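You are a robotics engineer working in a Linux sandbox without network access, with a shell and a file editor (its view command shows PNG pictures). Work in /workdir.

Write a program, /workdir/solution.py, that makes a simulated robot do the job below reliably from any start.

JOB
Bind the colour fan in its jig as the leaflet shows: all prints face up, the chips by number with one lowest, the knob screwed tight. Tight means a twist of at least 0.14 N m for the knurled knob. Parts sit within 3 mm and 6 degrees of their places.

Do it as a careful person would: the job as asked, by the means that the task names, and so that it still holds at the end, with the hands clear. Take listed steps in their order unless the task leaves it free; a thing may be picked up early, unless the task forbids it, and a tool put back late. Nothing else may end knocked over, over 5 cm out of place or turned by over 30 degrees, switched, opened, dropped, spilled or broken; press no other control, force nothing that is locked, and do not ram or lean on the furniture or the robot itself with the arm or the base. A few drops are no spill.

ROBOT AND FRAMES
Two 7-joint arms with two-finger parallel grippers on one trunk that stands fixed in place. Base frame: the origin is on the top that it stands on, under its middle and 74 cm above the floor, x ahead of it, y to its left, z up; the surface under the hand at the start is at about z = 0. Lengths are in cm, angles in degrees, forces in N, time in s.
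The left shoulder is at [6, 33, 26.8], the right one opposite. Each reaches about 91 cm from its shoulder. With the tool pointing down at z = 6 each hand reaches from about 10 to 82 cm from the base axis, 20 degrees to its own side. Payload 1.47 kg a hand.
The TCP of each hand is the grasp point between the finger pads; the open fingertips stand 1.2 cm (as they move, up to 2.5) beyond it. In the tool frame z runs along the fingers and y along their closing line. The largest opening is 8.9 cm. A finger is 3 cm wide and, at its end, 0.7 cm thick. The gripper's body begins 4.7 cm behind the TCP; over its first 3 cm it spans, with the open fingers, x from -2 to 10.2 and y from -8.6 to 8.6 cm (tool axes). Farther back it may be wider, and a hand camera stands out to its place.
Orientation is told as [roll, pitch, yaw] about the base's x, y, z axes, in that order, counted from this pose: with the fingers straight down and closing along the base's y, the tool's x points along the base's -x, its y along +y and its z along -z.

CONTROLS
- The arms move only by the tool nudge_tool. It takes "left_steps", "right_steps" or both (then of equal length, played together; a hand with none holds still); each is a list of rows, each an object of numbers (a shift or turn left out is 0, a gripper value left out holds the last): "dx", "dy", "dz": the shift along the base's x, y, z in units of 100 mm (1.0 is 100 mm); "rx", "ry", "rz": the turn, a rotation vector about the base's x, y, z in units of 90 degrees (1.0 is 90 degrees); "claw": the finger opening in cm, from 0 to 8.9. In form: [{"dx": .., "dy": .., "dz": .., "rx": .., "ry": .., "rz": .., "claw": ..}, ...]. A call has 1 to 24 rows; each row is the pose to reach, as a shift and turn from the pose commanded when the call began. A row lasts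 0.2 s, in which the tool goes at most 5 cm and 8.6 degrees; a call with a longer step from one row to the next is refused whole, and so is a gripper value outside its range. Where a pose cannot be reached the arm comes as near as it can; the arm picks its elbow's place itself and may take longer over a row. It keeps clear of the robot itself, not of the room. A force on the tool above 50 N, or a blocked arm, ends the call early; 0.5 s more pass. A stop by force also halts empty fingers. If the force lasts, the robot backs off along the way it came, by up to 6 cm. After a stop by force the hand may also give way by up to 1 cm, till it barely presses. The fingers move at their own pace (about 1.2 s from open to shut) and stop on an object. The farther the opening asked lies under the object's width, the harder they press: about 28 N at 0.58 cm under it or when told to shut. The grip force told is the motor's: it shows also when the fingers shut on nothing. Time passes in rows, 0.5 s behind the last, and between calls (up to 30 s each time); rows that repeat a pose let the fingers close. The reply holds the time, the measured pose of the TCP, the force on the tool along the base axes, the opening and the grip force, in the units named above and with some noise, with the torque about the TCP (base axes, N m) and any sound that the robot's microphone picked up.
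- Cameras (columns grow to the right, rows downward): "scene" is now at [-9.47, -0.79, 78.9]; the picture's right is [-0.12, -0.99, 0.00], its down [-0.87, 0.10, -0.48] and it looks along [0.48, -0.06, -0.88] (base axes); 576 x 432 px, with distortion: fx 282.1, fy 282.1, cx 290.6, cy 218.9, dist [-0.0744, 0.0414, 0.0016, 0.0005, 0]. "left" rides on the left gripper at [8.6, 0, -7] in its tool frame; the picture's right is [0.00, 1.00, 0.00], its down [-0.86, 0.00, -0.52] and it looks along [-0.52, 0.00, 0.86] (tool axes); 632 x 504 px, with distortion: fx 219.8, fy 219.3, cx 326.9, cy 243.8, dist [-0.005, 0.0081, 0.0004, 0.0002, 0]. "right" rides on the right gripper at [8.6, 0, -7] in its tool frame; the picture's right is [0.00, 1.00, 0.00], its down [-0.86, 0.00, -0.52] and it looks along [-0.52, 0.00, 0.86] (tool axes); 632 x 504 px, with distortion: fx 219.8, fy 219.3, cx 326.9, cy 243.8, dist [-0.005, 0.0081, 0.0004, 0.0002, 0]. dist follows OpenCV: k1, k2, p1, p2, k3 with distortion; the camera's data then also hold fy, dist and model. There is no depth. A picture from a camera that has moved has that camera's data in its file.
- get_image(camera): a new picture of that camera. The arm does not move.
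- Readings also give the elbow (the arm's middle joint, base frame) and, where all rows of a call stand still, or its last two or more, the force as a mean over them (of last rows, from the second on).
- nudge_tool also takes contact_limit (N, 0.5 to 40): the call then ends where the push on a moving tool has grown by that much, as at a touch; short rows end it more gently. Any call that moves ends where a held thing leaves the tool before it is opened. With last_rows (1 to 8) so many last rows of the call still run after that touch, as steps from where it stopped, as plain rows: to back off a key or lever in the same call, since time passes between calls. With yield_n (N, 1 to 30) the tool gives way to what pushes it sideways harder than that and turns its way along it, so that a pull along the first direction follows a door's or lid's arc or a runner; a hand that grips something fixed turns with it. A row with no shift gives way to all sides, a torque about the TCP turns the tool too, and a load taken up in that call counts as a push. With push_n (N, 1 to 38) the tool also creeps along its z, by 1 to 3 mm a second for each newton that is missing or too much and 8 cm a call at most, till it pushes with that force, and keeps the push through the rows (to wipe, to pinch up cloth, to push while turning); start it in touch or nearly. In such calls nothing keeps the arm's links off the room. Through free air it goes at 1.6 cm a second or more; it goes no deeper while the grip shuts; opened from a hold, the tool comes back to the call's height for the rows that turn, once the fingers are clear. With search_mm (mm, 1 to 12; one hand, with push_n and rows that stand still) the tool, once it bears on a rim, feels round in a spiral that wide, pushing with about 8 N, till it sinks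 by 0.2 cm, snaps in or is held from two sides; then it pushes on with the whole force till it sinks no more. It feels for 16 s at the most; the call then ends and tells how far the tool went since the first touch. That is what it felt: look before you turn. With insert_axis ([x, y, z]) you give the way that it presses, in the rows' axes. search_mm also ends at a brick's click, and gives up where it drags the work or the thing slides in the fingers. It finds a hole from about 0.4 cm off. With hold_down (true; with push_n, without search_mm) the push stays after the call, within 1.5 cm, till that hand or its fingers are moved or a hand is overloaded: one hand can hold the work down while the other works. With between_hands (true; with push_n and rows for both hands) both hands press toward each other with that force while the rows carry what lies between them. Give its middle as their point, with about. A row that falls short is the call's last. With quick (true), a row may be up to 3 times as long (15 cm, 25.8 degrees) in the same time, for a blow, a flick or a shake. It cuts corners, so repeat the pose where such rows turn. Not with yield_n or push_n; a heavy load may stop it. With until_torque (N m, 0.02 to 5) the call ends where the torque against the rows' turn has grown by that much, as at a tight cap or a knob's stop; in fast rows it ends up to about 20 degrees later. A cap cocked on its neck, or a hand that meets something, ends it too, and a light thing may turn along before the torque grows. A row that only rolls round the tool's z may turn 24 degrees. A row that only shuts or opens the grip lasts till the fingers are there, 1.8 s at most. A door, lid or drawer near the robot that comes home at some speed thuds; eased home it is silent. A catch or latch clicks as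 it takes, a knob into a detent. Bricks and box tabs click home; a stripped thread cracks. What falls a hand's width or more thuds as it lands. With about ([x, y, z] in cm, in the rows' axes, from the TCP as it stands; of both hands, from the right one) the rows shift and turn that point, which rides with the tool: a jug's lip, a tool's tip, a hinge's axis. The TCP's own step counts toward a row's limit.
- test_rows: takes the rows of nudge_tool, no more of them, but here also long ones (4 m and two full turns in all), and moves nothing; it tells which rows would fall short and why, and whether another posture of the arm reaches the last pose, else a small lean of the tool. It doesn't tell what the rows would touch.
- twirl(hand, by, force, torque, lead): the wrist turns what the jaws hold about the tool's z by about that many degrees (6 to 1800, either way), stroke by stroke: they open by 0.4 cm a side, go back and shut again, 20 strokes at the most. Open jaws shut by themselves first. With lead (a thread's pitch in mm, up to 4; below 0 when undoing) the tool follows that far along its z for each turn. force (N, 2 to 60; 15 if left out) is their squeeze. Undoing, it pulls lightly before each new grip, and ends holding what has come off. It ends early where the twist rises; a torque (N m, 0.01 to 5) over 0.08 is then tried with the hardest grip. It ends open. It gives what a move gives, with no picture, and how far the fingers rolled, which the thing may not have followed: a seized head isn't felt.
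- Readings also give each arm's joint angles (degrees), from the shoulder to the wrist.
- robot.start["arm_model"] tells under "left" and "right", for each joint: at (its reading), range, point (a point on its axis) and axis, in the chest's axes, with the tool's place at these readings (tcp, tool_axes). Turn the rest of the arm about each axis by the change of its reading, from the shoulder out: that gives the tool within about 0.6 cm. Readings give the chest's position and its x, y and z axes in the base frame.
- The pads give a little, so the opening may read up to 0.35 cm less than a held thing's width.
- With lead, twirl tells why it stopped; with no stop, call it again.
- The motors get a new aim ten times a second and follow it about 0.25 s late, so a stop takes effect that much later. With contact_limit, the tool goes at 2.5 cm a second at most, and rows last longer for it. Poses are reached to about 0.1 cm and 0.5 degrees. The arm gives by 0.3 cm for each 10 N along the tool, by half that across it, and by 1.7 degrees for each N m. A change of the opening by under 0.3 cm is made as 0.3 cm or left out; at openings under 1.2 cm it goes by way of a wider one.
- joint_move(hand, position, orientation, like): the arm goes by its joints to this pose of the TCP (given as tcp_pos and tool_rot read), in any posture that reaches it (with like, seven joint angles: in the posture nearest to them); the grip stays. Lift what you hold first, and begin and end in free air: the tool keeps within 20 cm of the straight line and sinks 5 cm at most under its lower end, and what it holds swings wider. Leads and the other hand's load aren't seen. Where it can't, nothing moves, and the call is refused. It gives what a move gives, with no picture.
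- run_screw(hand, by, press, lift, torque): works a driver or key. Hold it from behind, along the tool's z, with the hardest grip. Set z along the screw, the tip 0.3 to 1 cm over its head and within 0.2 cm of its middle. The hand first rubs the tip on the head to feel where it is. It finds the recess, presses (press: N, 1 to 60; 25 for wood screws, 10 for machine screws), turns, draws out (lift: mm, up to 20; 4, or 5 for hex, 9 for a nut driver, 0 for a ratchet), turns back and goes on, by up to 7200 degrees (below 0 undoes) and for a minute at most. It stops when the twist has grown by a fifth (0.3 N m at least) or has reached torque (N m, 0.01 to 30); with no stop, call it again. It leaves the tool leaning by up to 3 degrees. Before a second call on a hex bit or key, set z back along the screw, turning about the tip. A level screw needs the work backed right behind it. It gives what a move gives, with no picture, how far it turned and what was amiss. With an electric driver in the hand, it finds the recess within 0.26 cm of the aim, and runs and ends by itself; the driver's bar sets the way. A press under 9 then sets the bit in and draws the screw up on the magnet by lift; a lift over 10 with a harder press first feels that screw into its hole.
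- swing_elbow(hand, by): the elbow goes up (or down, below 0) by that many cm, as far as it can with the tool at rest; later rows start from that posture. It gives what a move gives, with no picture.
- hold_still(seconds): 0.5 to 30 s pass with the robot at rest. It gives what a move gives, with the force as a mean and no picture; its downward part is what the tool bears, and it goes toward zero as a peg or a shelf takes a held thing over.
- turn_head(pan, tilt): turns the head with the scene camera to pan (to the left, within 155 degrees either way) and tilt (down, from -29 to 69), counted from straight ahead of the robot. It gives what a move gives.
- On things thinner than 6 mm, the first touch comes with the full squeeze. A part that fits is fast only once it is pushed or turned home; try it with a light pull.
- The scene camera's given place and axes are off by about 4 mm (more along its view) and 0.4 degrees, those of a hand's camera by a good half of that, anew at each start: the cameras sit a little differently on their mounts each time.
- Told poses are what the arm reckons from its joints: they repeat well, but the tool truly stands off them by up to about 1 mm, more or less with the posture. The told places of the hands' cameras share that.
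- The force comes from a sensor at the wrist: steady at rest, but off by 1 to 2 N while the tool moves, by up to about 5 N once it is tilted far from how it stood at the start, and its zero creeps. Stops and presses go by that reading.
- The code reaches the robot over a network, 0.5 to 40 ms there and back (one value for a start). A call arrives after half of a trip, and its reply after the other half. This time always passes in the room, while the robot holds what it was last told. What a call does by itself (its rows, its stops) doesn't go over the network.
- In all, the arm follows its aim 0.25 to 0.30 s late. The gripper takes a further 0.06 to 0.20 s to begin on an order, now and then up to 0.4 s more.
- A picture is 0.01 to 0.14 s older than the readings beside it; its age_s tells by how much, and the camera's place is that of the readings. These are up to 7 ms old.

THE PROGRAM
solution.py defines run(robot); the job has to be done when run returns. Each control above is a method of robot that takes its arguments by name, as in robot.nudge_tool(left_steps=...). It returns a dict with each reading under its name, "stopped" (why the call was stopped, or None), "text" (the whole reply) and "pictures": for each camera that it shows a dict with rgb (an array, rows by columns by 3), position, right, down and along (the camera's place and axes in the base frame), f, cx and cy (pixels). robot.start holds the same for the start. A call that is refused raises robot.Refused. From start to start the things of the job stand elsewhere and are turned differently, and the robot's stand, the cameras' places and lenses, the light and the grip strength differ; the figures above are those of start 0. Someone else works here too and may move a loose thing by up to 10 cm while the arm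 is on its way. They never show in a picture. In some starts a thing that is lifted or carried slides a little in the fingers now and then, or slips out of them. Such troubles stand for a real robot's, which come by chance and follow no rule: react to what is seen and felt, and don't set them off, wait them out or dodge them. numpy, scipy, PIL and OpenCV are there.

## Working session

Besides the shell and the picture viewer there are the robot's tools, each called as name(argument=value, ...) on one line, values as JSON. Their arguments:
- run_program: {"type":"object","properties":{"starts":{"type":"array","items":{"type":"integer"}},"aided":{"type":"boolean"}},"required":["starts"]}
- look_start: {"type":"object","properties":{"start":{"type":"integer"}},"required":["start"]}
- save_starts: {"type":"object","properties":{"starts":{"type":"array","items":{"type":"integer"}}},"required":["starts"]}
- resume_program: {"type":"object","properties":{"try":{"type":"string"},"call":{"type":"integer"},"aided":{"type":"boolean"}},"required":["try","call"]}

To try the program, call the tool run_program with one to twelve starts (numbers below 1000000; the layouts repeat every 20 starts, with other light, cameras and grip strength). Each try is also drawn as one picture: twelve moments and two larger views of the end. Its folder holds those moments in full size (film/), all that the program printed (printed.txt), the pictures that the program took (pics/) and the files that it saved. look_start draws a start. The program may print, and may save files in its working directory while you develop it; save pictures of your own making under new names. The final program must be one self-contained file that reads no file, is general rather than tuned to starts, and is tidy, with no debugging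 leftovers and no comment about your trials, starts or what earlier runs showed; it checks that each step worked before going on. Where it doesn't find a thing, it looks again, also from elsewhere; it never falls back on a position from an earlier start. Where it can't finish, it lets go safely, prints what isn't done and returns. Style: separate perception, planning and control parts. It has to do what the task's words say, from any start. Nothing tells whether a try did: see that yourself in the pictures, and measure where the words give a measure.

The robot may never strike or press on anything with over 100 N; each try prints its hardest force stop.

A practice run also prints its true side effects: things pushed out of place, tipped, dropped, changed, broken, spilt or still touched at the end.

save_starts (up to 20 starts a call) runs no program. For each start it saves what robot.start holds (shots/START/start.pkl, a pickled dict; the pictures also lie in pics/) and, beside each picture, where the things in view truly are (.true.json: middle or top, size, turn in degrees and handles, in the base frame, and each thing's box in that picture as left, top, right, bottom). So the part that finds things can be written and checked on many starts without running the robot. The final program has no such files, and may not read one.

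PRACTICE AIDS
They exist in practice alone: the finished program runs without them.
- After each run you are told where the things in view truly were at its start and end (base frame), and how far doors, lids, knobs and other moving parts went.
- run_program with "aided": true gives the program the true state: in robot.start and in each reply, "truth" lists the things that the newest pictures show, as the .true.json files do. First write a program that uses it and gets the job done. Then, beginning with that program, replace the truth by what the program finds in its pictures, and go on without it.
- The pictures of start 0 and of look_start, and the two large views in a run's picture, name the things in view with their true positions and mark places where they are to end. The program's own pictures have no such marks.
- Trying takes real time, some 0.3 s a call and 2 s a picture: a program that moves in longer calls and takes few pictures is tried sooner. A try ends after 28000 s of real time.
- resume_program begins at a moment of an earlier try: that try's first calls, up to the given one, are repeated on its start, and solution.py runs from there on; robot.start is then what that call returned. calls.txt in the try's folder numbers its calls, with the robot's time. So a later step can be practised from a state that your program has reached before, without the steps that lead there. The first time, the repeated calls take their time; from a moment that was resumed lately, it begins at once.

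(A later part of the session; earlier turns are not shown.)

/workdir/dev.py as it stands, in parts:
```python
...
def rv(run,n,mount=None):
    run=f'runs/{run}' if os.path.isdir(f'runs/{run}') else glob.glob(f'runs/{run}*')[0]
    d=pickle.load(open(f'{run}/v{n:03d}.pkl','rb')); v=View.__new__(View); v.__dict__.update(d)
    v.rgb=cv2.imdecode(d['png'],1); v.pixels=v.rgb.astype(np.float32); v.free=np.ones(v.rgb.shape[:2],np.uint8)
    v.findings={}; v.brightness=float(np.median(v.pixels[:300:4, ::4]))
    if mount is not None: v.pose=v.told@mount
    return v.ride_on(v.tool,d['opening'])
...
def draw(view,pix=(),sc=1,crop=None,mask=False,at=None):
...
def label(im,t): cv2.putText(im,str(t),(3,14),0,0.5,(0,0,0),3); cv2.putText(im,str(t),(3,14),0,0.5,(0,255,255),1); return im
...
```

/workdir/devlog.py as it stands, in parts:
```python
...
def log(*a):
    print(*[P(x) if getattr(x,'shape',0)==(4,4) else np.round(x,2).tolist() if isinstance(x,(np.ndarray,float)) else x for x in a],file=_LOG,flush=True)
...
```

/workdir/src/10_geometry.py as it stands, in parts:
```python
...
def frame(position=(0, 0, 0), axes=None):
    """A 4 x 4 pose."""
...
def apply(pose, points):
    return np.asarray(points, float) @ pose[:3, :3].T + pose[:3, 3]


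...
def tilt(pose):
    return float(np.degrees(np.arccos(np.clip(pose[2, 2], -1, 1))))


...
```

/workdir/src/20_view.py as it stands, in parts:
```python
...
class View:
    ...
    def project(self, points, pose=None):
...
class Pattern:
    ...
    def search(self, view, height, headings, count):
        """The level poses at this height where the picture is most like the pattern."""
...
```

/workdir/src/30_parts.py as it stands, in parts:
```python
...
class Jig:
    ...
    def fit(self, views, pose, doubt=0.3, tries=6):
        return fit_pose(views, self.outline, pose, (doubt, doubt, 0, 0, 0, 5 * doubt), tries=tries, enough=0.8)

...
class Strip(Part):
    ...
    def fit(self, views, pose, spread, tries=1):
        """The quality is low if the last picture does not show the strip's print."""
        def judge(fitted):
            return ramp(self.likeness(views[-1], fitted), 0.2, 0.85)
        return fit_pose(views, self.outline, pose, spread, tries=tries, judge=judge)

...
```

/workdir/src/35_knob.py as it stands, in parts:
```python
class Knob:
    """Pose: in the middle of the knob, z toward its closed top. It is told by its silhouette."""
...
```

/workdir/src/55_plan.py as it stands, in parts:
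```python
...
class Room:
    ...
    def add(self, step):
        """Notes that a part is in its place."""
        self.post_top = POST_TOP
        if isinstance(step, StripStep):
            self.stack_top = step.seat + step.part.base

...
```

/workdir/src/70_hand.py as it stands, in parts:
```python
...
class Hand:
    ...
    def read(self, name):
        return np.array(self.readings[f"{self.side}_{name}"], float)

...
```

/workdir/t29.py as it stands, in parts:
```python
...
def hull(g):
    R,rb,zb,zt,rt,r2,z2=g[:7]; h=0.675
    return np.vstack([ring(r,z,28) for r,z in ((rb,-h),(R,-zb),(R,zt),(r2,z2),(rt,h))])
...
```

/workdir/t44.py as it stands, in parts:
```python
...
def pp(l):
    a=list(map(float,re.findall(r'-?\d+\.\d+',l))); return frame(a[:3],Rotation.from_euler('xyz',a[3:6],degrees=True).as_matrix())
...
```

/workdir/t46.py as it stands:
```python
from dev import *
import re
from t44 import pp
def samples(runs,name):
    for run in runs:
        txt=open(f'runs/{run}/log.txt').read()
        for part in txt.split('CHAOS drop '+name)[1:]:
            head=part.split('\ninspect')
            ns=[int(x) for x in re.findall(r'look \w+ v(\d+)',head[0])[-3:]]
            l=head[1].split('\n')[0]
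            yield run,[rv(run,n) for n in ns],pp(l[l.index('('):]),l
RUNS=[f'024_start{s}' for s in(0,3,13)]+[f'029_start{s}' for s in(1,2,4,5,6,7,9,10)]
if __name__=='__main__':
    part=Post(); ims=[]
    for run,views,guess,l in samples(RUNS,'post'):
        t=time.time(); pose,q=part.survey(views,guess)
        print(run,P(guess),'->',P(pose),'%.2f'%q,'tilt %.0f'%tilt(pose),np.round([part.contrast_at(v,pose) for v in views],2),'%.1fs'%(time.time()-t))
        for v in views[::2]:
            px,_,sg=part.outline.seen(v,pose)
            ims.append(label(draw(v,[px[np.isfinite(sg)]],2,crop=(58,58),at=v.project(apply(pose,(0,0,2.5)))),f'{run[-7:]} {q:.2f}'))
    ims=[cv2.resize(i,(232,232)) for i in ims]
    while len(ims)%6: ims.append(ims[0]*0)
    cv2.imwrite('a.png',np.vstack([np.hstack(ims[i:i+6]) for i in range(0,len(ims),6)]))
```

run_program(starts=[0,4,5,11])

```text
start 0: the program ran to its end; ended at 1426 s after 848 calls; force stops 0; side effects: none; picture: runs/030_start0/film.png
truly, at the start (base frame, cm): binding post middle [40.9, -38.5, 3.9], turned -88.0 degrees; back cover middle [40.2, 28.4, 2.2], turned -87.0 degrees; red chip middle [28.7, -25.8, 2.1], turned -88.0 degrees; orange chip middle [26.7, 14.5, 2.1], turned -87.0 degrees; yellow chip middle [42.9, -25.2, 2.1], turned -88.0 degrees; green chip middle [41.3, 8.7, 2.1], turned -87.0 degrees; teal chip middle [26.0, 27.7, 2.1], turned -87.0 degrees; blue chip middle [29.2, -39.0, 2.1], turned -88.0 degrees; purple chip middle [40.5, 21.8, 2.1], turned -87.0 degrees; pink chip middle [28.4, -19.2, 2.1], turned -88.0 degrees; brown chip middle [27.1, 7.9, 2.1], turned -87.0 degrees; grey chip middle [42.6, -18.6, 2.1], turned -88.0 degrees; silver chip middle [26.4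, 21.1, 2.1], turned -87.0 degrees; white chip middle [40.9, 15.3, 2.1], turned -87.0 degrees; title cover middle [29.0, -32.4, 2.2], turned -88.0 degrees; nylon washer middle [40.2, -32.1, 2.1], turned -88.0 degrees
truly, at the end (base frame, cm): binding post middle [26.7, -6.0, 4.2], turned -90.0 degrees; back cover middle [30.6, -5.9, 2.1], turned -89.0 degrees; red chip middle [30.7, -6.1, 2.4], turned -90.0 degrees; orange chip middle [45.3, -6.3, 0.4], turned 8.0 degrees; yellow chip middle [30.7, -6.0, 2.6], turned -90.0 degrees; green chip middle [30.6, -6.0, 2.9], turned -90.0 degrees; teal chip middle [30.7, -6.1, 3.1], turned -90.0 degrees; blue chip middle [30.7, -6.0, 3.4], turned -90.0 degrees; purple chip middle [30.7, -6.0, 3.6], turned -90.0 degrees; pink chip middle [30.7, -6.0, 3.8], turned -90.0 degrees; brown chip middle [45.2, -5.3, 0.1], turned 7.0 degrees; grey chip middle [30.7, -6.0, 4.1], turned -90.0 degrees; silver chip middle [30.7, -6.0, 4.3], turned -90.0 degrees; white chip middle [30.7, -6.0, 4.6], turned -90.0 degrees; title cover middle [30.7, -6.1, 4.9], turned -90.0 degrees; nylon washer middle [26.7, -6.1, 5.2], turned 21.0 degrees
chip 2|114|calls
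FAILED the chip 2 is not to be found
chip 9|146|calls
FAILED the chip 9 is not to be found
washer|92|calls|CHAOS|it is not wh|CHAOS
knob|203|calls|CHAOS
FAILED the knob is not to be found
The fan is bound and the knob is tight.
cpu 281 calls 848 looks 224

start 4: the program ran to its end; ended at 2040 s after 1319 calls; force stops 0; side effects: none; picture: runs/030_start4/film.png
truly, at the start (base frame, cm): binding post middle [37.4, -31.4, 3.9], turned 83.0 degrees; back cover middle [36.6, 27.5, 2.2], turned -90.0 degrees; red chip middle [29.5, -25.3, 2.1], turned -90.0 degrees; orange chip middle [22.4, 14.2, 2.1], turned -90.0 degrees; yellow chip middle [43.7, -25.3, 2.1], turned -90.0 degrees; green chip middle [36.7, 7.7, 2.1], turned -90.0 degrees; teal chip middle [22.4, 27.4, 2.1], turned -90.0 degrees; blue chip middle [29.5, -38.5, 2.1], turned -90.0 degrees; purple chip middle [36.6, 20.9, 2.1], turned -90.0 degrees; pink chip middle [29.5, -18.7, 2.1], turned -90.0 degrees; brown chip middle [22.5, 7.6, 2.1], turned -90.0 degrees; grey chip middle [43.7, -18.7, 2.1], turned -90.0 degrees; silver chip middle [22.4, 20.8, 2.1], turned -90.0 degrees; white chip middle [36.6, 14.3, 2.1], turned -90.0 degrees; title cover middle [29.5, -31.9, 2.2], turned -90.0 degrees; nylon washer middle [40.7, -32.1, 2.1], turned -90.0 degrees
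truly, at the end (base frame, cm): binding post middle [26.7, -6.0, 4.2], turned 90.0 degrees; back cover middle [30.7, -5.9, 2.1], turned -90.0 degrees; red chip middle [30.7, -5.9, 2.4], turned -90.0 degrees; orange chip middle [50.7, -6.2, 0.1], turned 179.0 degrees; yellow chip middle [30.7, -6.0, 2.6], turned -90.0 degrees; green chip middle [30.7, -5.9, 2.9], turned -90.0 degrees; teal chip middle [30.6, -6.0, 3.1], turned -90.0 degrees; blue chip middle [30.6, -6.0, 3.4], turned -90.0 degrees; purple chip middle [30.6, -6.0, 3.6], turned -90.0 degrees; pink chip middle [30.7, -6.0, 3.8], turned -90.0 degrees; brown chip middle [47.2, -4.8, 0.1], turned 179.0 degrees; grey chip middle [30.6, -6.0, 4.1], turned -90.0 degrees; silver chip middle [30.6, -6.0, 4.3], turned -90.0 degrees; white chip middle [30.6, -6.0, 4.6], turned -90.0 degrees; title cover middle [30.7, -5.9, 4.9], turned -90.0 degrees; nylon washer middle [44.2, -5.3, 0.2], turned 101.0 degrees
chip 2|212|calls|the fingers |the fingers |the fingers |the fingers |the fingers 
FAILED the chip 2 could not be put in place
chip 9|199|calls|something is|the fingers |the fingers |something is|the fingers |the fingers |the fingers |the fingers |the fingers 
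FAILED the chip 9 could not be put in place
washer|302|calls|CHAOS|something is|something is|the fingers |the fingers |the fingers |the fingers |the fingers |the fingers |the fingers 
FAILED the washer could not be put in place
knob|308|calls|it is not wh|it slipped o|CHAOS|the fingers |the fingers 
FAILED the knob is not to be found
The fan is bound and the knob is tight.
cpu 141 calls 1319 looks 290

start 5: the program ran to its end; ended at 1931 s after 1177 calls; force stops 0; side effects: none; picture: runs/030_start5/film.png
truly, at the start (base frame, cm): binding post middle [41.0, -33.4, 3.9], turned -90.0 degrees; back cover middle [37.8, 34.5, 2.2], turned -81.0 degrees; red chip middle [29.3, -20.2, 2.1], turned -90.0 degrees; orange chip middle [25.8, 19.2, 2.1], turned -81.0 degrees; yellow chip middle [43.5, -20.2, 2.1], turned -90.0 degrees; green chip middle [40.9, 14.9, 2.1], turned -81.0 degrees; teal chip middle [23.7, 32.3, 2.1], turned -81.0 degrees; blue chip middle [29.3, -33.4, 2.1], turned -90.0 degrees; purple chip middle [38.8, 28.0, 2.1], turned -81.0 degrees; pink chip middle [29.3, -13.6, 2.1], turned -90.0 degrees; brown chip middle [26.8, 12.7, 2.1], turned -81.0 degrees; grey chip middle [43.5, -13.6, 2.1], turned -90.0 degrees; silver chip middle [24.8, 25.8, 2.1], turned -81.0 degrees; white chip middle [39.8, 21.5, 2.1], turned -81.0 degrees; title cover middle [29.3, -26.8, 2.2], turned -90.0 degrees; nylon washer middle [40.5, -27.0, 2.1], turned -90.0 degrees
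truly, at the end (base frame, cm): binding post middle [26.7, -1.0, 4.2], turned -88.0 degrees; back cover middle [30.7, -1.0, 2.1], turned -90.0 degrees; red chip middle [30.7, -1.0, 2.4], turned -89.0 degrees; orange chip middle [46.3, -4.1, 0.3], turned -157.0 degrees; yellow chip middle [30.8, -0.9, 2.6], turned -90.0 degrees; green chip middle [30.7, -0.9, 2.9], turned -90.0 degrees; teal chip middle [30.7, -1.0, 3.1], turned -90.0 degrees; blue chip middle [30.7, -1.0, 3.4], turned -90.0 degrees; purple chip middle [30.7, -1.1, 3.6], turned -90.0 degrees; pink chip middle [30.7, -0.9, 3.8], turned -90.0 degrees; brown chip middle [42.5, -3.8, 0.1], turned -179.0 degrees; grey chip middle [30.7, -1.0, 4.1], turned -90.0 degrees; silver chip middle [30.7, -1.0, 4.3], turned -90.0 degrees; white chip middle [30.7, -0.9, 4.6], turned -90.0 degrees; title cover middle [30.7, -0.9, 4.9], turned -90.0 degrees; nylon washer middle [30.4, -3.7, 1.2], turned 102.0 degrees
chip 2|211|calls|the fingers |the fingers |the fingers |the fingers |the fingers |the fingers |the fingers |the fingers |the fingers 
FAILED the chip 2 could not be put in place
chip 9|279|calls|the fingers |something is|the fingers |something is|something is|the fingers 
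FAILED the chip 9 is not to be found
washer|196|calls|CHAOS|it is not wh|CHAOS
FAILED the washer could not be put in place
knob|179|calls|CHAOS
FAILED the knob is not to be found
The fan is bound and the knob is tight.
cpu 286 calls 1177 looks 303

start 11: the program ran to its end; ended at 1818 s after 1152 calls; force stops 0; side effects: none; picture: runs/030_start11/film.png
truly, at the start (base frame, cm): binding post middle [41.1, -28.9, 3.9], turned -88.0 degrees; back cover middle [39.3, 36.9, 2.2], turned -88.0 degrees; red chip middle [28.9, -16.1, 2.1], turned -88.0 degrees; orange chip middle [25.6, 23.1, 2.1], turned -88.0 degrees; yellow chip middle [43.1, -15.7, 2.1], turned -88.0 degrees; green chip middle [40.1, 17.1, 2.1], turned -88.0 degrees; teal chip middle [25.1, 36.3, 2.1], turned -88.0 degrees; blue chip middle [29.4, -29.3, 2.1], turned -88.0 degrees; purple chip middle [39.5, 30.3, 2.1], turned -88.0 degrees; pink chip middle [28.7, -9.6, 2.1], turned -88.0 degrees; brown chip middle [25.9, 16.5, 2.1], turned -88.0 degrees; grey chip middle [42.9, -9.1, 2.1], turned -88.0 degrees; silver chip middle [25.4, 29.7, 2.1], turned -88.0 degrees; white chip middle [39.8, 23.7, 2.1], turned -88.0 degrees; title cover middle [29.2, -22.7, 2.2], turned -88.0 degrees; nylon washer middle [40.4, -22.6, 2.1], turned -88.0 degrees
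truly, at the end (base frame, cm): binding post middle [26.7, 4.0, 4.2], turned -90.0 degrees; back cover middle [30.7, 4.1, 2.1], turned -90.0 degrees; red chip middle [30.7, 4.0, 2.4], turned -91.0 degrees; orange chip middle [49.2, 5.7, 0.1], turned -174.0 degrees; yellow chip middle [30.8, 4.0, 2.6], turned -91.0 degrees; green chip middle [30.8, 4.0, 2.9], turned -91.0 degrees; teal chip middle [30.7, 4.0, 3.1], turned -90.0 degrees; blue chip middle [30.7, 4.0, 3.4], turned -90.0 degrees; purple chip middle [30.7, 4.1, 3.6], turned -90.0 degrees; pink chip middle [30.7, 4.0, 3.8], turned -90.0 degrees; brown chip middle [45.7, 5.3, 0.1], turned -174.0 degrees; grey chip middle [30.7, 4.0, 4.1], turned -90.0 degrees; silver chip middle [30.8, 4.0, 4.3], turned -91.0 degrees; white chip middle [30.7, 4.0, 4.6], turned -90.0 degrees; title cover middle [30.7, 4.0, 4.9], turned -90.0 degrees; nylon washer middle [26.7, 4.1, 5.2], turned -33.0 degrees
chip 2|206|calls|the fingers |the fingers |the fingers |the fingers |the fingers |the fingers |the fingers |the fingers 
FAILED the chip 2 could not be put in place
chip 9|213|calls|the fingers |the fingers |the fingers |the fingers |the fingers |it slipped o|the fingers |the fingers |the fingers 
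FAILED the chip 9 could not be put in place
washer|75|calls|CHAOS|CHAOS
knob|354|calls|CHAOS|something is|something is|something is|something is|something is|something is|something is|something is|something is
FAILED the knob could not be put in place
The fan is bound and the knob is tight.
cpu 133 calls 1152 looks 249
```

```bash
cd /workdir; cat > pl.sh <<'E'
#!/bin/bash
# pl.sh run start part [n] [cols]: summary of one part's step
f=$(ls -d runs/$1*_start$2)/log.txt
awk -v p="========= $3" '$0==p{on=1;next} /^=====/{if(on)exit} on' $f | grep -E "CHAOS|RESULT|MISHAP|^drag|^fetch|^tamp|^confirm|^check|FAILED|push_n.*contact" | sed -E 's/ q -?[0-9]+ .*(STOP|$)/ \1/; s/.*push_n.* t [0-9.]+ ([-0-9. ]+)\|.* F ([-0-9. ]+) Tz.*/   end \1 F \2/; s/(back cover|title cover|chip [0-9]+|washer|knob) //; s/^confirm .*->/confirm/; s/^(fetch [a-z]+) \([^)]*\)/\1/; s/180.0/180/g; s/ -?0\.0\b/ 0/g' | cut -c1-${5:-130} | head -${4:-30}
E
chmod +x pl.sh; grep -c "^tamp" runs/030_start*/log.txt; for s in 0 4 5 11; do echo == $s; ./pl.sh 030 $s "chip 2" 12; done
```

```text
runs/030_start0/log.txt:0
runs/030_start11/log.txt:0
runs/030_start4/log.txt:0
runs/030_start5/log.txt:0
== 0
fetch left take (32.44 14.67 3.98 | -180 -55.0 -176.7) leave (43.58 -6.05 9.88 | 180 55.0 90.3)
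confirm (26.90 14.49 2.24 | 0 0 3.4) 1.0
RESULT (12.44 -0.87 0.03 | 175.5 0.5 89.9) 0.22
RESULT (-4.90 13.79 2.31 | 6.6 -21.4 3.2) 0.03
RESULT (12.45 -0.90 0.07 | 174.1 -0.5 89.7) 0.29
RESULT (12.42 -0.90 0.00 | 176.6 0.3 90.0) 0.51
RESULT (12.46 -0.90 0.09 | 175.1 -0.2 89.8) 0.57
RESULT (12.47 -0.87 0.07 | -175.3 -0.2 89.8) 0.46
RESULT (12.45 -0.88 0.02 | 178.7 0.2 89.9) 0.45
RESULT (12.46 -0.84 0.07 | -176.2 0.4 89.7) 0.43
RESULT (12.44 -0.89 0.09 | 174.9 -0.3 89.8) 0.47
FAILED the is not to be found
== 4
fetch left take (28.02 14.12 3.98 | -180 -55.0 -179.8) leave (43.39 -6.13 9.88 | 180 55.0 90.1)
confirm (22.44 14.12 2.24 | 0 0 0.2) 0.96
RESULT (12.80 0.10 -0.08 | 176.8 -0.2 89.1) 0.99
RESULT (12.79 0.06 -0.01 | 177.1 -0.1 89.0) 0.96
CHAOS flipped chip 2
fetch right take (43.57 -6.04 2.14 | 177.1 -0.1 89.1) leave (43.39 -6.10 2.50 | 180 0 90.1)
confirm (43.68 -6.10 -0.01 | 177.1 -0.1 89.0) 0.96
MISHAP the fingers did not get hold of it
RESULT (13.72 -0.13 0.01 | 176.3 -0.3 82.5) 1.0
fetch right take (44.47 -6.22 2.15 | -176.3 0.3 -97.4) leave (43.39 -6.10 2.50 | 180 0 90.1)
confirm (44.61 -6.22 0.01 | 176.3 -0.3 82.5) 0.93
MISHAP the fingers did not get hold of it
== 5
fetch left take (31.51 20.12 3.98 | -180 -55.0 -170.8) leave (43.56 -1.01 9.88 | 180 55.0 90.2)
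confirm (25.95 19.27 2.24 | 0 0 9.1) 1.0
RESULT (12.68 -0.12 -0.06 | 177.8 0 89.2) 0.99
RESULT (12.68 -0.14 -0.02 | 176.1 0.2 89.2) 0.99
CHAOS flipped chip 2
fetch right take (43.59 -1.10 2.12 | 176.1 0.2 89.4) leave (43.56 -0.97 2.50 | 180 0 90.2)
confirm (43.73 -1.16 -0.02 | 176.1 0.2 89.3) 0.94
MISHAP the fingers did not get hold of it
RESULT (12.94 -0.16 -0.03 | 176.2 0.2 88.9) 1.0
fetch right take (43.86 -1.12 2.12 | -176.2 -0.2 -90.9) leave (43.56 -0.97 2.50 | 180 0 90.2)
confirm (43.98 -1.12 -0.03 | 176.2 0.2 89.0) 0.87
MISHAP the fingers did not get hold of it
== 11
fetch left take (31.11 23.41 3.98 | -180 -55.0 -177.9) leave (43.26 3.99 9.88 | 180 55.0 89.6)
confirm (25.51 23.14 2.24 | 0 0 2.0) 1.0
RESULT (12.29 -0.68 0.06 | 175.5 0.1 90.5) 1.0
CHAOS flipped chip 2
fetch right take (42.88 3.34 2.21 | 175.5 0.1 90.2) leave (43.26 4.02 2.50 | 180 0 89.6)
confirm (43.03 3.32 0.06 | 175.5 0.1 90.1) 0.99
MISHAP the fingers did not get hold of it
RESULT (12.46 -0.73 0.09 | 175.6 -0.2 90.0) 0.99
fetch right take (43.05 3.28 2.24 | -175.6 0.2 -90.4) leave (43.26 4.02 2.50 | 180 0 89.6)
confirm (43.26 3.23 0.10 | 175.6 -0.2 89.8) 0.86
MISHAP the fingers did not get hold of it
RESULT (12.65 -0.72 0.08 | 176.3 0.1 90.3) 1.0
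```

```bash
cd /workdir; for s in 0 4 5 11; do echo == $s; ./pl.sh 030 $s washer 13; done
```

```text
== 0
RESULT (8.96 -26.16 2.30 | 0 0 -0.3) 1.0
fetch right take (40.16 -32.19 4.30 | 180 0 0) leave (26.68 -6.04 8.00 | 180 0 0.1)
confirm (40.12 -32.18 2.30 | 0 0 0) 1.0
CHAOS drop (-2.11 -4.14 8.27 | 0 0 0)
MISHAP CHAOS
RESULT (-2.24 -4.21 1.40 | 0 0 -3.1) 1.0
fetch right take (28.86 -10.29 3.40 | 180 0 90.0) leave (26.68 -6.04 8.00 | 180 0 0.1)
confirm (28.91 -10.36 1.40 | 0 0 90.0) 0.14
MISHAP it is not where it was seen
RESULT (-2.25 -4.20 1.40 | 0 0 -3.1) 0.96
fetch right take (28.85 -10.29 3.40 | -180 0 -90.0) leave (26.68 -6.04 8.00 | 180 0 0.1)
confirm (28.87 -10.23 1.40 | 0 0 -90.0) 1.0
CHAOS drop (-2.14 -3.97 8.09 | 0 -0.1 -85.4)
== 4
RESULT (9.77 -26.02 2.30 | 0 0 -0.1) 1.0
fetch right take (40.70 -32.12 4.30 | 180 0 0) leave (26.68 -6.03 8.00 | 180 0 0)
confirm (40.68 -32.13 2.30 | 0 0 0) 1.0
CHAOS drop (0.59 -9.09 8.19 | 0 0.1 -0.1)
MISHAP CHAOS
RESULT (0.53 -7.53 0.40 | 0 0 -0.1) 0.97
RESULT (0.54 -7.56 0.40 | 0 0 -0.1) 0.98
fetch right take (31.44 -13.68 2.40 | 180 0 90.0) leave (26.68 -6.03 8.00 | 180 0 0)
confirm (31.42 -13.74 0.40 | 0 0 90.0) 1.0
MISHAP something is in the way of the fingers
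RESULT (0.54 -7.56 0.40 | 0 0 -0.1) 0.98
fetch right take (31.44 -13.68 2.40 | -180 0 -90.0) leave (26.68 -6.03 8.00 | 180 0 0)
confirm (31.45 -13.64 0.40 | 0 0 -90.0) 0.89
== 5
RESULT (9.31 -26.08 2.30 | 0 0 -0.2) 0.98
fetch right take (40.45 -27.06 4.30 | 180 0 0) leave (26.68 -1.07 8.00 | 180 0 -0.1)
confirm (40.45 -27.08 2.30 | 0 0 0) 1.0
CHAOS drop (-3.26 -1.94 8.19 | 0.1 -0.2 0)
MISHAP CHAOS
RESULT (-3.44 -3.59 1.40 | 0 0 -0.8) 0.89
fetch right take (27.63 -4.61 3.40 | 180 0 90.0) leave (26.68 -1.07 8.00 | 180 0 -0.1)
confirm (27.68 -4.63 1.40 | 0 0 90.0) 0
MISHAP it is not where it was seen
RESULT (-3.43 -3.57 1.40 | 0 0 -0.8) 0.83
fetch right take (27.64 -4.59 3.40 | -180 0 -90.0) leave (26.68 -1.07 8.00 | 180 0 -0.1)
confirm (27.64 -4.54 1.40 | 0 0 -90.0) 0.97
CHAOS drop (-3.30 -3.28 8.14 | 0 0 -84.3)
== 11
RESULT (9.71 -26.54 2.30 | 0 0 0.4) 1.0
fetch right take (40.30 -22.51 4.30 | 180 0 0) leave (26.64 4.07 8.00 | 180 0 -0.1)
confirm (40.28 -22.52 2.30 | 0 0 0) 1.0
CHAOS drop (-0.39 -7.52 8.19 | 0.4 -0.1 0)
MISHAP CHAOS
RESULT (-0.21 -7.60 0.40 | 0 0 0.4) 1.0
fetch right take (30.50 -3.50 2.40 | 180 0 90.0) leave (26.64 4.07 8.00 | 180 0 -0.1)
confirm (30.50 -3.55 0.40 | 0 0 90.0) 1.0
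CHAOS drop (-2.18 -4.13 8.14 | 0 0.1 48.0)
MISHAP CHAOS
RESULT (-2.08 -4.12 1.40 | 0 0 61.3) 0.98
fetch right take (28.65 -0.00 3.40 | -180 0 -90.0) leave (26.64 4.07 8.00 | 180 0 -0.1)
confirm (28.70 0.03 1.40 | 0 0 -90.0) 0.97
```

```bash
cd /workdir; for s in 0 4 5 11; do echo == $s; ./pl.sh 030 $s knob 40 | awk '/CHAOS drop/{on=1} on' | head -11; done
```

```text
== 0
CHAOS drop (-2.06 -3.87 8.40 | 0.1 0 0)
MISHAP CHAOS
RESULT (-2.13 -3.96 2.09 | -2.6 24.9 -179.7) 0.66
drag right (28.92 -10.05 3.80 | -180 0 -90.0) [[0.0, -1.04], [14.13, 0.07], [-0.01, 1.5]]
   end 29.02 -10.99 4.79  F -0.6 1.4 3.7
   end 36.12 -11.09 4.77  F -0.1 -0.7 3.0
   end 43.06 -11.07 2.45  F -2.7 -0.2 3.1
   end 43.12 -9.58 2.46  F -0.9 -2.9 3.4
RESULT (9.23 -3.64 1.88 | 0 0 -0.3) 0
RESULT (-2.13 -3.96 2.17 | 0 0 -0.3) 0
RESULT (2.63 -4.42 1.68 | 0 0 -0.3) 0
== 4
CHAOS drop (-3.75 -0.83 8.49 | -0.2 0.4 -1.1)
MISHAP CHAOS
RESULT (-0.82 -4.80 2.02 | 179.2 24.9 -89.9) 0.79
RESULT (-0.84 -4.77 2.20 | -179.5 1.6 -0.1) 0.79
fetch right take (30.42 -11.53 4.53 | 180 22.0 -60.0) leave (43.39 -8.27 2.60 | 180 -58.0 90.1)
confirm (30.33 -11.30 2.20 | -174.5 3.3 0.1) 0.75
MISHAP the fingers did not get hold of it
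RESULT (-0.75 -4.49 2.24 | -176.5 1.9 -0.2) 0.79
fetch left take (30.14 -11.35 4.53 | -180 22.0 -90.0) leave (43.38 -3.97 2.60 | 180 -58.0 -89.9)
confirm (30.11 -11.15 2.23 | -169.4 0 -0.3) 0.76
MISHAP the fingers did not get hold of it
== 5
CHAOS drop (-2.13 -3.59 8.41 | -0.1 0 0.1)
MISHAP CHAOS
RESULT (-2.10 -3.57 2.26 | -1.2 44.1 0.8) 0.53
RESULT (13.67 -30.65 1.88 | 0 0 -0.2) 0
RESULT (-2.05 -3.68 2.24 | -8.6 39.6 -109.8) 0.51
RESULT (3.00 -8.00 1.88 | 0 0 -0.2) 0
RESULT (-5.00 -8.00 1.88 | 0 0 -0.2) 0
RESULT (3.00 -0.00 2.17 | 0 0 -0.2) 0
RESULT (-5.00 0.00 2.17 | 0 0 -0.2) 0
RESULT (-2.05 -3.51 1.94 | 9.6 -11.4 -1.5) 0.36
FAILED the is not to be found
== 11
CHAOS drop (-0.49 -6.43 8.53 | 0 0 0.2)
MISHAP CHAOS
RESULT (0.26 -8.19 1.22 | -126.9 86.4 129.8) 0.75
fetch left take (30.62 -5.52 2.91 | -180 12.0 -103.8) leave (43.27 5.10 3.00 | -180 -58.0 -90.4)
confirm (30.89 -4.04 1.22 | -7.1 69.9 -113.1) 0.78
MISHAP something is in the way of the fingers
RESULT (0.26 -8.16 1.21 | 124.8 89.1 20.7) 0.75
fetch left take (30.60 -5.49 2.91 | -180 12.0 -104.5) leave (43.27 5.11 2.99 | -180 -58.0 -90.4)
confirm (30.90 -4.06 1.21 | 4.2 79.5 -100.6) 0.73
MISHAP something is in the way of the fingers
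RESULT (0.30 -8.20 1.22 | -121.2 86.9 135.6) 0.76
```

```bash
cd /workdir; python3 - <<'E'
from t46 import *
ims=[]
for run,views,guess,l in samples([f'030_start{s}' for s in(0,4,5,11)],'knob'):
    pose=pp(l[l.index('->'):]); print(run,l)
    for v in views:
        ims.append(label(cv2.resize(draw(v,[v.project(apply(pose,Knob.hull[::3]))],2,crop=(85,70),at=v.project(pose[:3,3])),(340,280)),run[-7:]))
cv2.imwrite('a.png',np.vstack([np.hstack(ims[i:i+3]) for i in range(0,len(ims),3)]))
E
```

```text
030_start0  knob (30.45 -12.48 2.00 | 0.1 -0.0 0.1) -> (28.97 -10.05 1.87 | -2.6 24.9 -179.4) 0.66
030_start4  knob (26.68 -6.03 6.08 | 0.0 0.0 -0.0) -> (30.07 -10.92 2.10 | 179.2 24.9 -89.8) 0.79
030_start5  knob (30.29 -7.20 2.00 | -0.1 0.0 -0.0) -> (28.97 -4.59 1.94 | -1.2 44.1 1.0) 0.53
030_start11  knob (31.89 -4.90 2.00 | 0.0 0.0 0.0) -> (30.97 -4.09 1.27 | -126.9 86.4 129.4) 0.75
```

View /workdir/a.png

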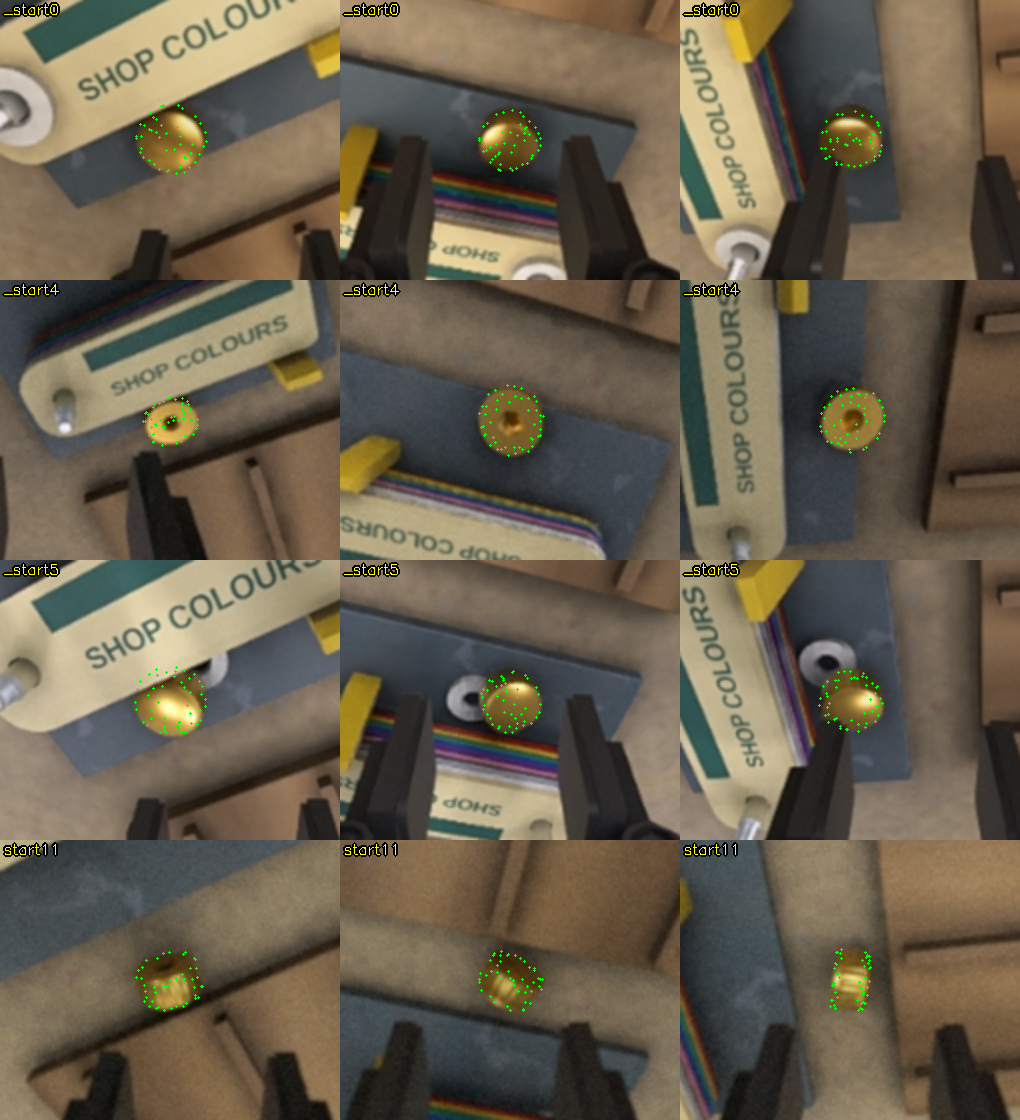

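```bash
cd /workdir; python3 - <<'E'
from t46 import *
k=Knob()
def allknob():
    for f in sorted(glob.glob('runs/0[23][0-9]*/log.txt')):
        run=f.split('/')[1]
        if run[:3] not in('020','025','030'): continue
        L=open(f).read().split('\n'); ns=[]
        for l in L:
            m=re.search(r'look \w+ v(\d+)',l)
            if m: ns.append(int(m[1]))
            if l.startswith('inspect knob') and float(l.split()[-1])>0.3:
                yield run,ns[-3:],pp(l[l.index('->'):]),float(l.split()[-1])
seen=set()
for run,ns,pose,q in allknob():
    key=(run,round(pose[0,3]/2),round(pose[1,3]/2))
    if key in seen: continue
    seen.add(key)
    views=[rv(run,n) for n in ns]
    lv=k.fit(views,frame(pose[:3,3]),(0.5,0.5,0.5,0.1,0.1))
    print(run,ns,'z %.2f tilt %.0f q %.2f'%(pose[2,3],tilt(pose),q),' level: z %.2f q %.2f'%(lv[0][2,3],lv[1]))
E
```

```text
020_start14 [90, 91, 92] z 1.99 tilt 1 q 0.83  level: z 2.00 q 0.82
020_start16 [100, 101, 102] z 2.02 tilt 4 q 0.76  level: z 2.02 q 0.75
020_start18 [133, 134, 135] z 2.03 tilt 2 q 0.83  level: z 2.03 q 0.82
025_start1 [80, 81, 82] z 0.91 tilt 177 q 0.88  level: z 0.91 q 0.87
025_start1 [84, 85, 86] z 1.18 tilt 89 q 0.84  level: z 1.15 q 0.35
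025_start11 [79, 80, 81] z 1.96 tilt 3 q 0.83  level: z 1.96 q 0.82
025_start12 [72, 73, 74] z 1.31 tilt 89 q 0.85  level: z 1.39 q 0.38
025_start12 [76, 77, 78] z 0.76 tilt 3 q 0.86  level: z 0.76 q 0.86
025_start15 [73, 74, 75] z 1.98 tilt 3 q 0.84  level: z 1.98 q 0.83
025_start17 [98, 99, 100] z 1.21 tilt 34 q 0.83  level: z 1.19 q 0.72
025_start17 [102, 103, 104] z 0.75 tilt 1 q 0.86  level: z 0.75 q 0.86
025_start19 [69, 70, 71] z 1.96 tilt 1 q 0.79  level: z 1.95 q 0.79
025_start3 [69, 70, 71] z 1.21 tilt 91 q 0.79  level: z 1.22 q 0.39
025_start3 [73, 74, 75] z 0.76 tilt 3 q 0.83  level: z 0.77 q 0.82
025_start7 [72, 73, 74] z 1.35 tilt 36 q 0.81  level: z 1.32 q 0.71
025_start7 [76, 77, 78] z 0.73 tilt 3 q 0.85  level: z 0.73 q 0.84
030_start0 [179, 180, 181] z 2.02 tilt 2 q 0.83  level: z 2.01 q 0.82
030_start0 [183, 184, 185] z 1.87 tilt 25 q 0.66  level: z 1.83 q 0.62
030_start11 [186, 187, 188] z 1.96 tilt 4 q 0.86  level: z 1.96 q 0.85
030_start11 [190, 191, 192] z 1.27 tilt 92 q 0.75  level: z 1.25 q 0.39
030_start11 [198, 199, 200] z 1.32 tilt 92 q 0.76  level: z 1.34 q 0.39
030_start11 [204, 205, 206] z 1.24 tilt 90 q 0.79  level: z 1.30 q 0.37
030_start11 [215, 216, 217] z 1.06 tilt 77 q 0.67  level: z 1.19 q 0.23
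030_start11 [232, 233, 234] z 1.14 tilt 85 q 0.73  level: z 1.14 q 0.32
030_start11 [243, 244, 245] z 1.26 tilt 89 q 0.72  level: z 1.19 q 0.30
030_start4 [220, 221, 222] z 1.99 tilt 2 q 0.82  level: z 1.98 q 0.80
030_start4 [224, 225, 226] z 1.89 tilt 1 q 0.82  level: z 1.88 q 0.82
030_start4 [231, 232, 233] z 1.97 tilt 2 q 0.84  level: z 1.97 q 0.84
030_start4 [235, 236, 237] z 2.10 tilt 155 q 0.79  level: z 2.00 q 0.76
030_start4 [249, 250, 251] z 2.02 tilt 65 q 0.46  level: z 1.95 q 0.22
030_start5 [261, 262, 263] z 1.98 tilt 8 q 0.79  level: z 1.99 q 0.78
030_start5 [265, 266, 267] z 1.94 tilt 44 q 0.53  level: z 1.91 q 0.48
030_start5 [272, 273, 274] z 2.14 tilt 40 q 0.51  level: z 1.95 q 0.40
```

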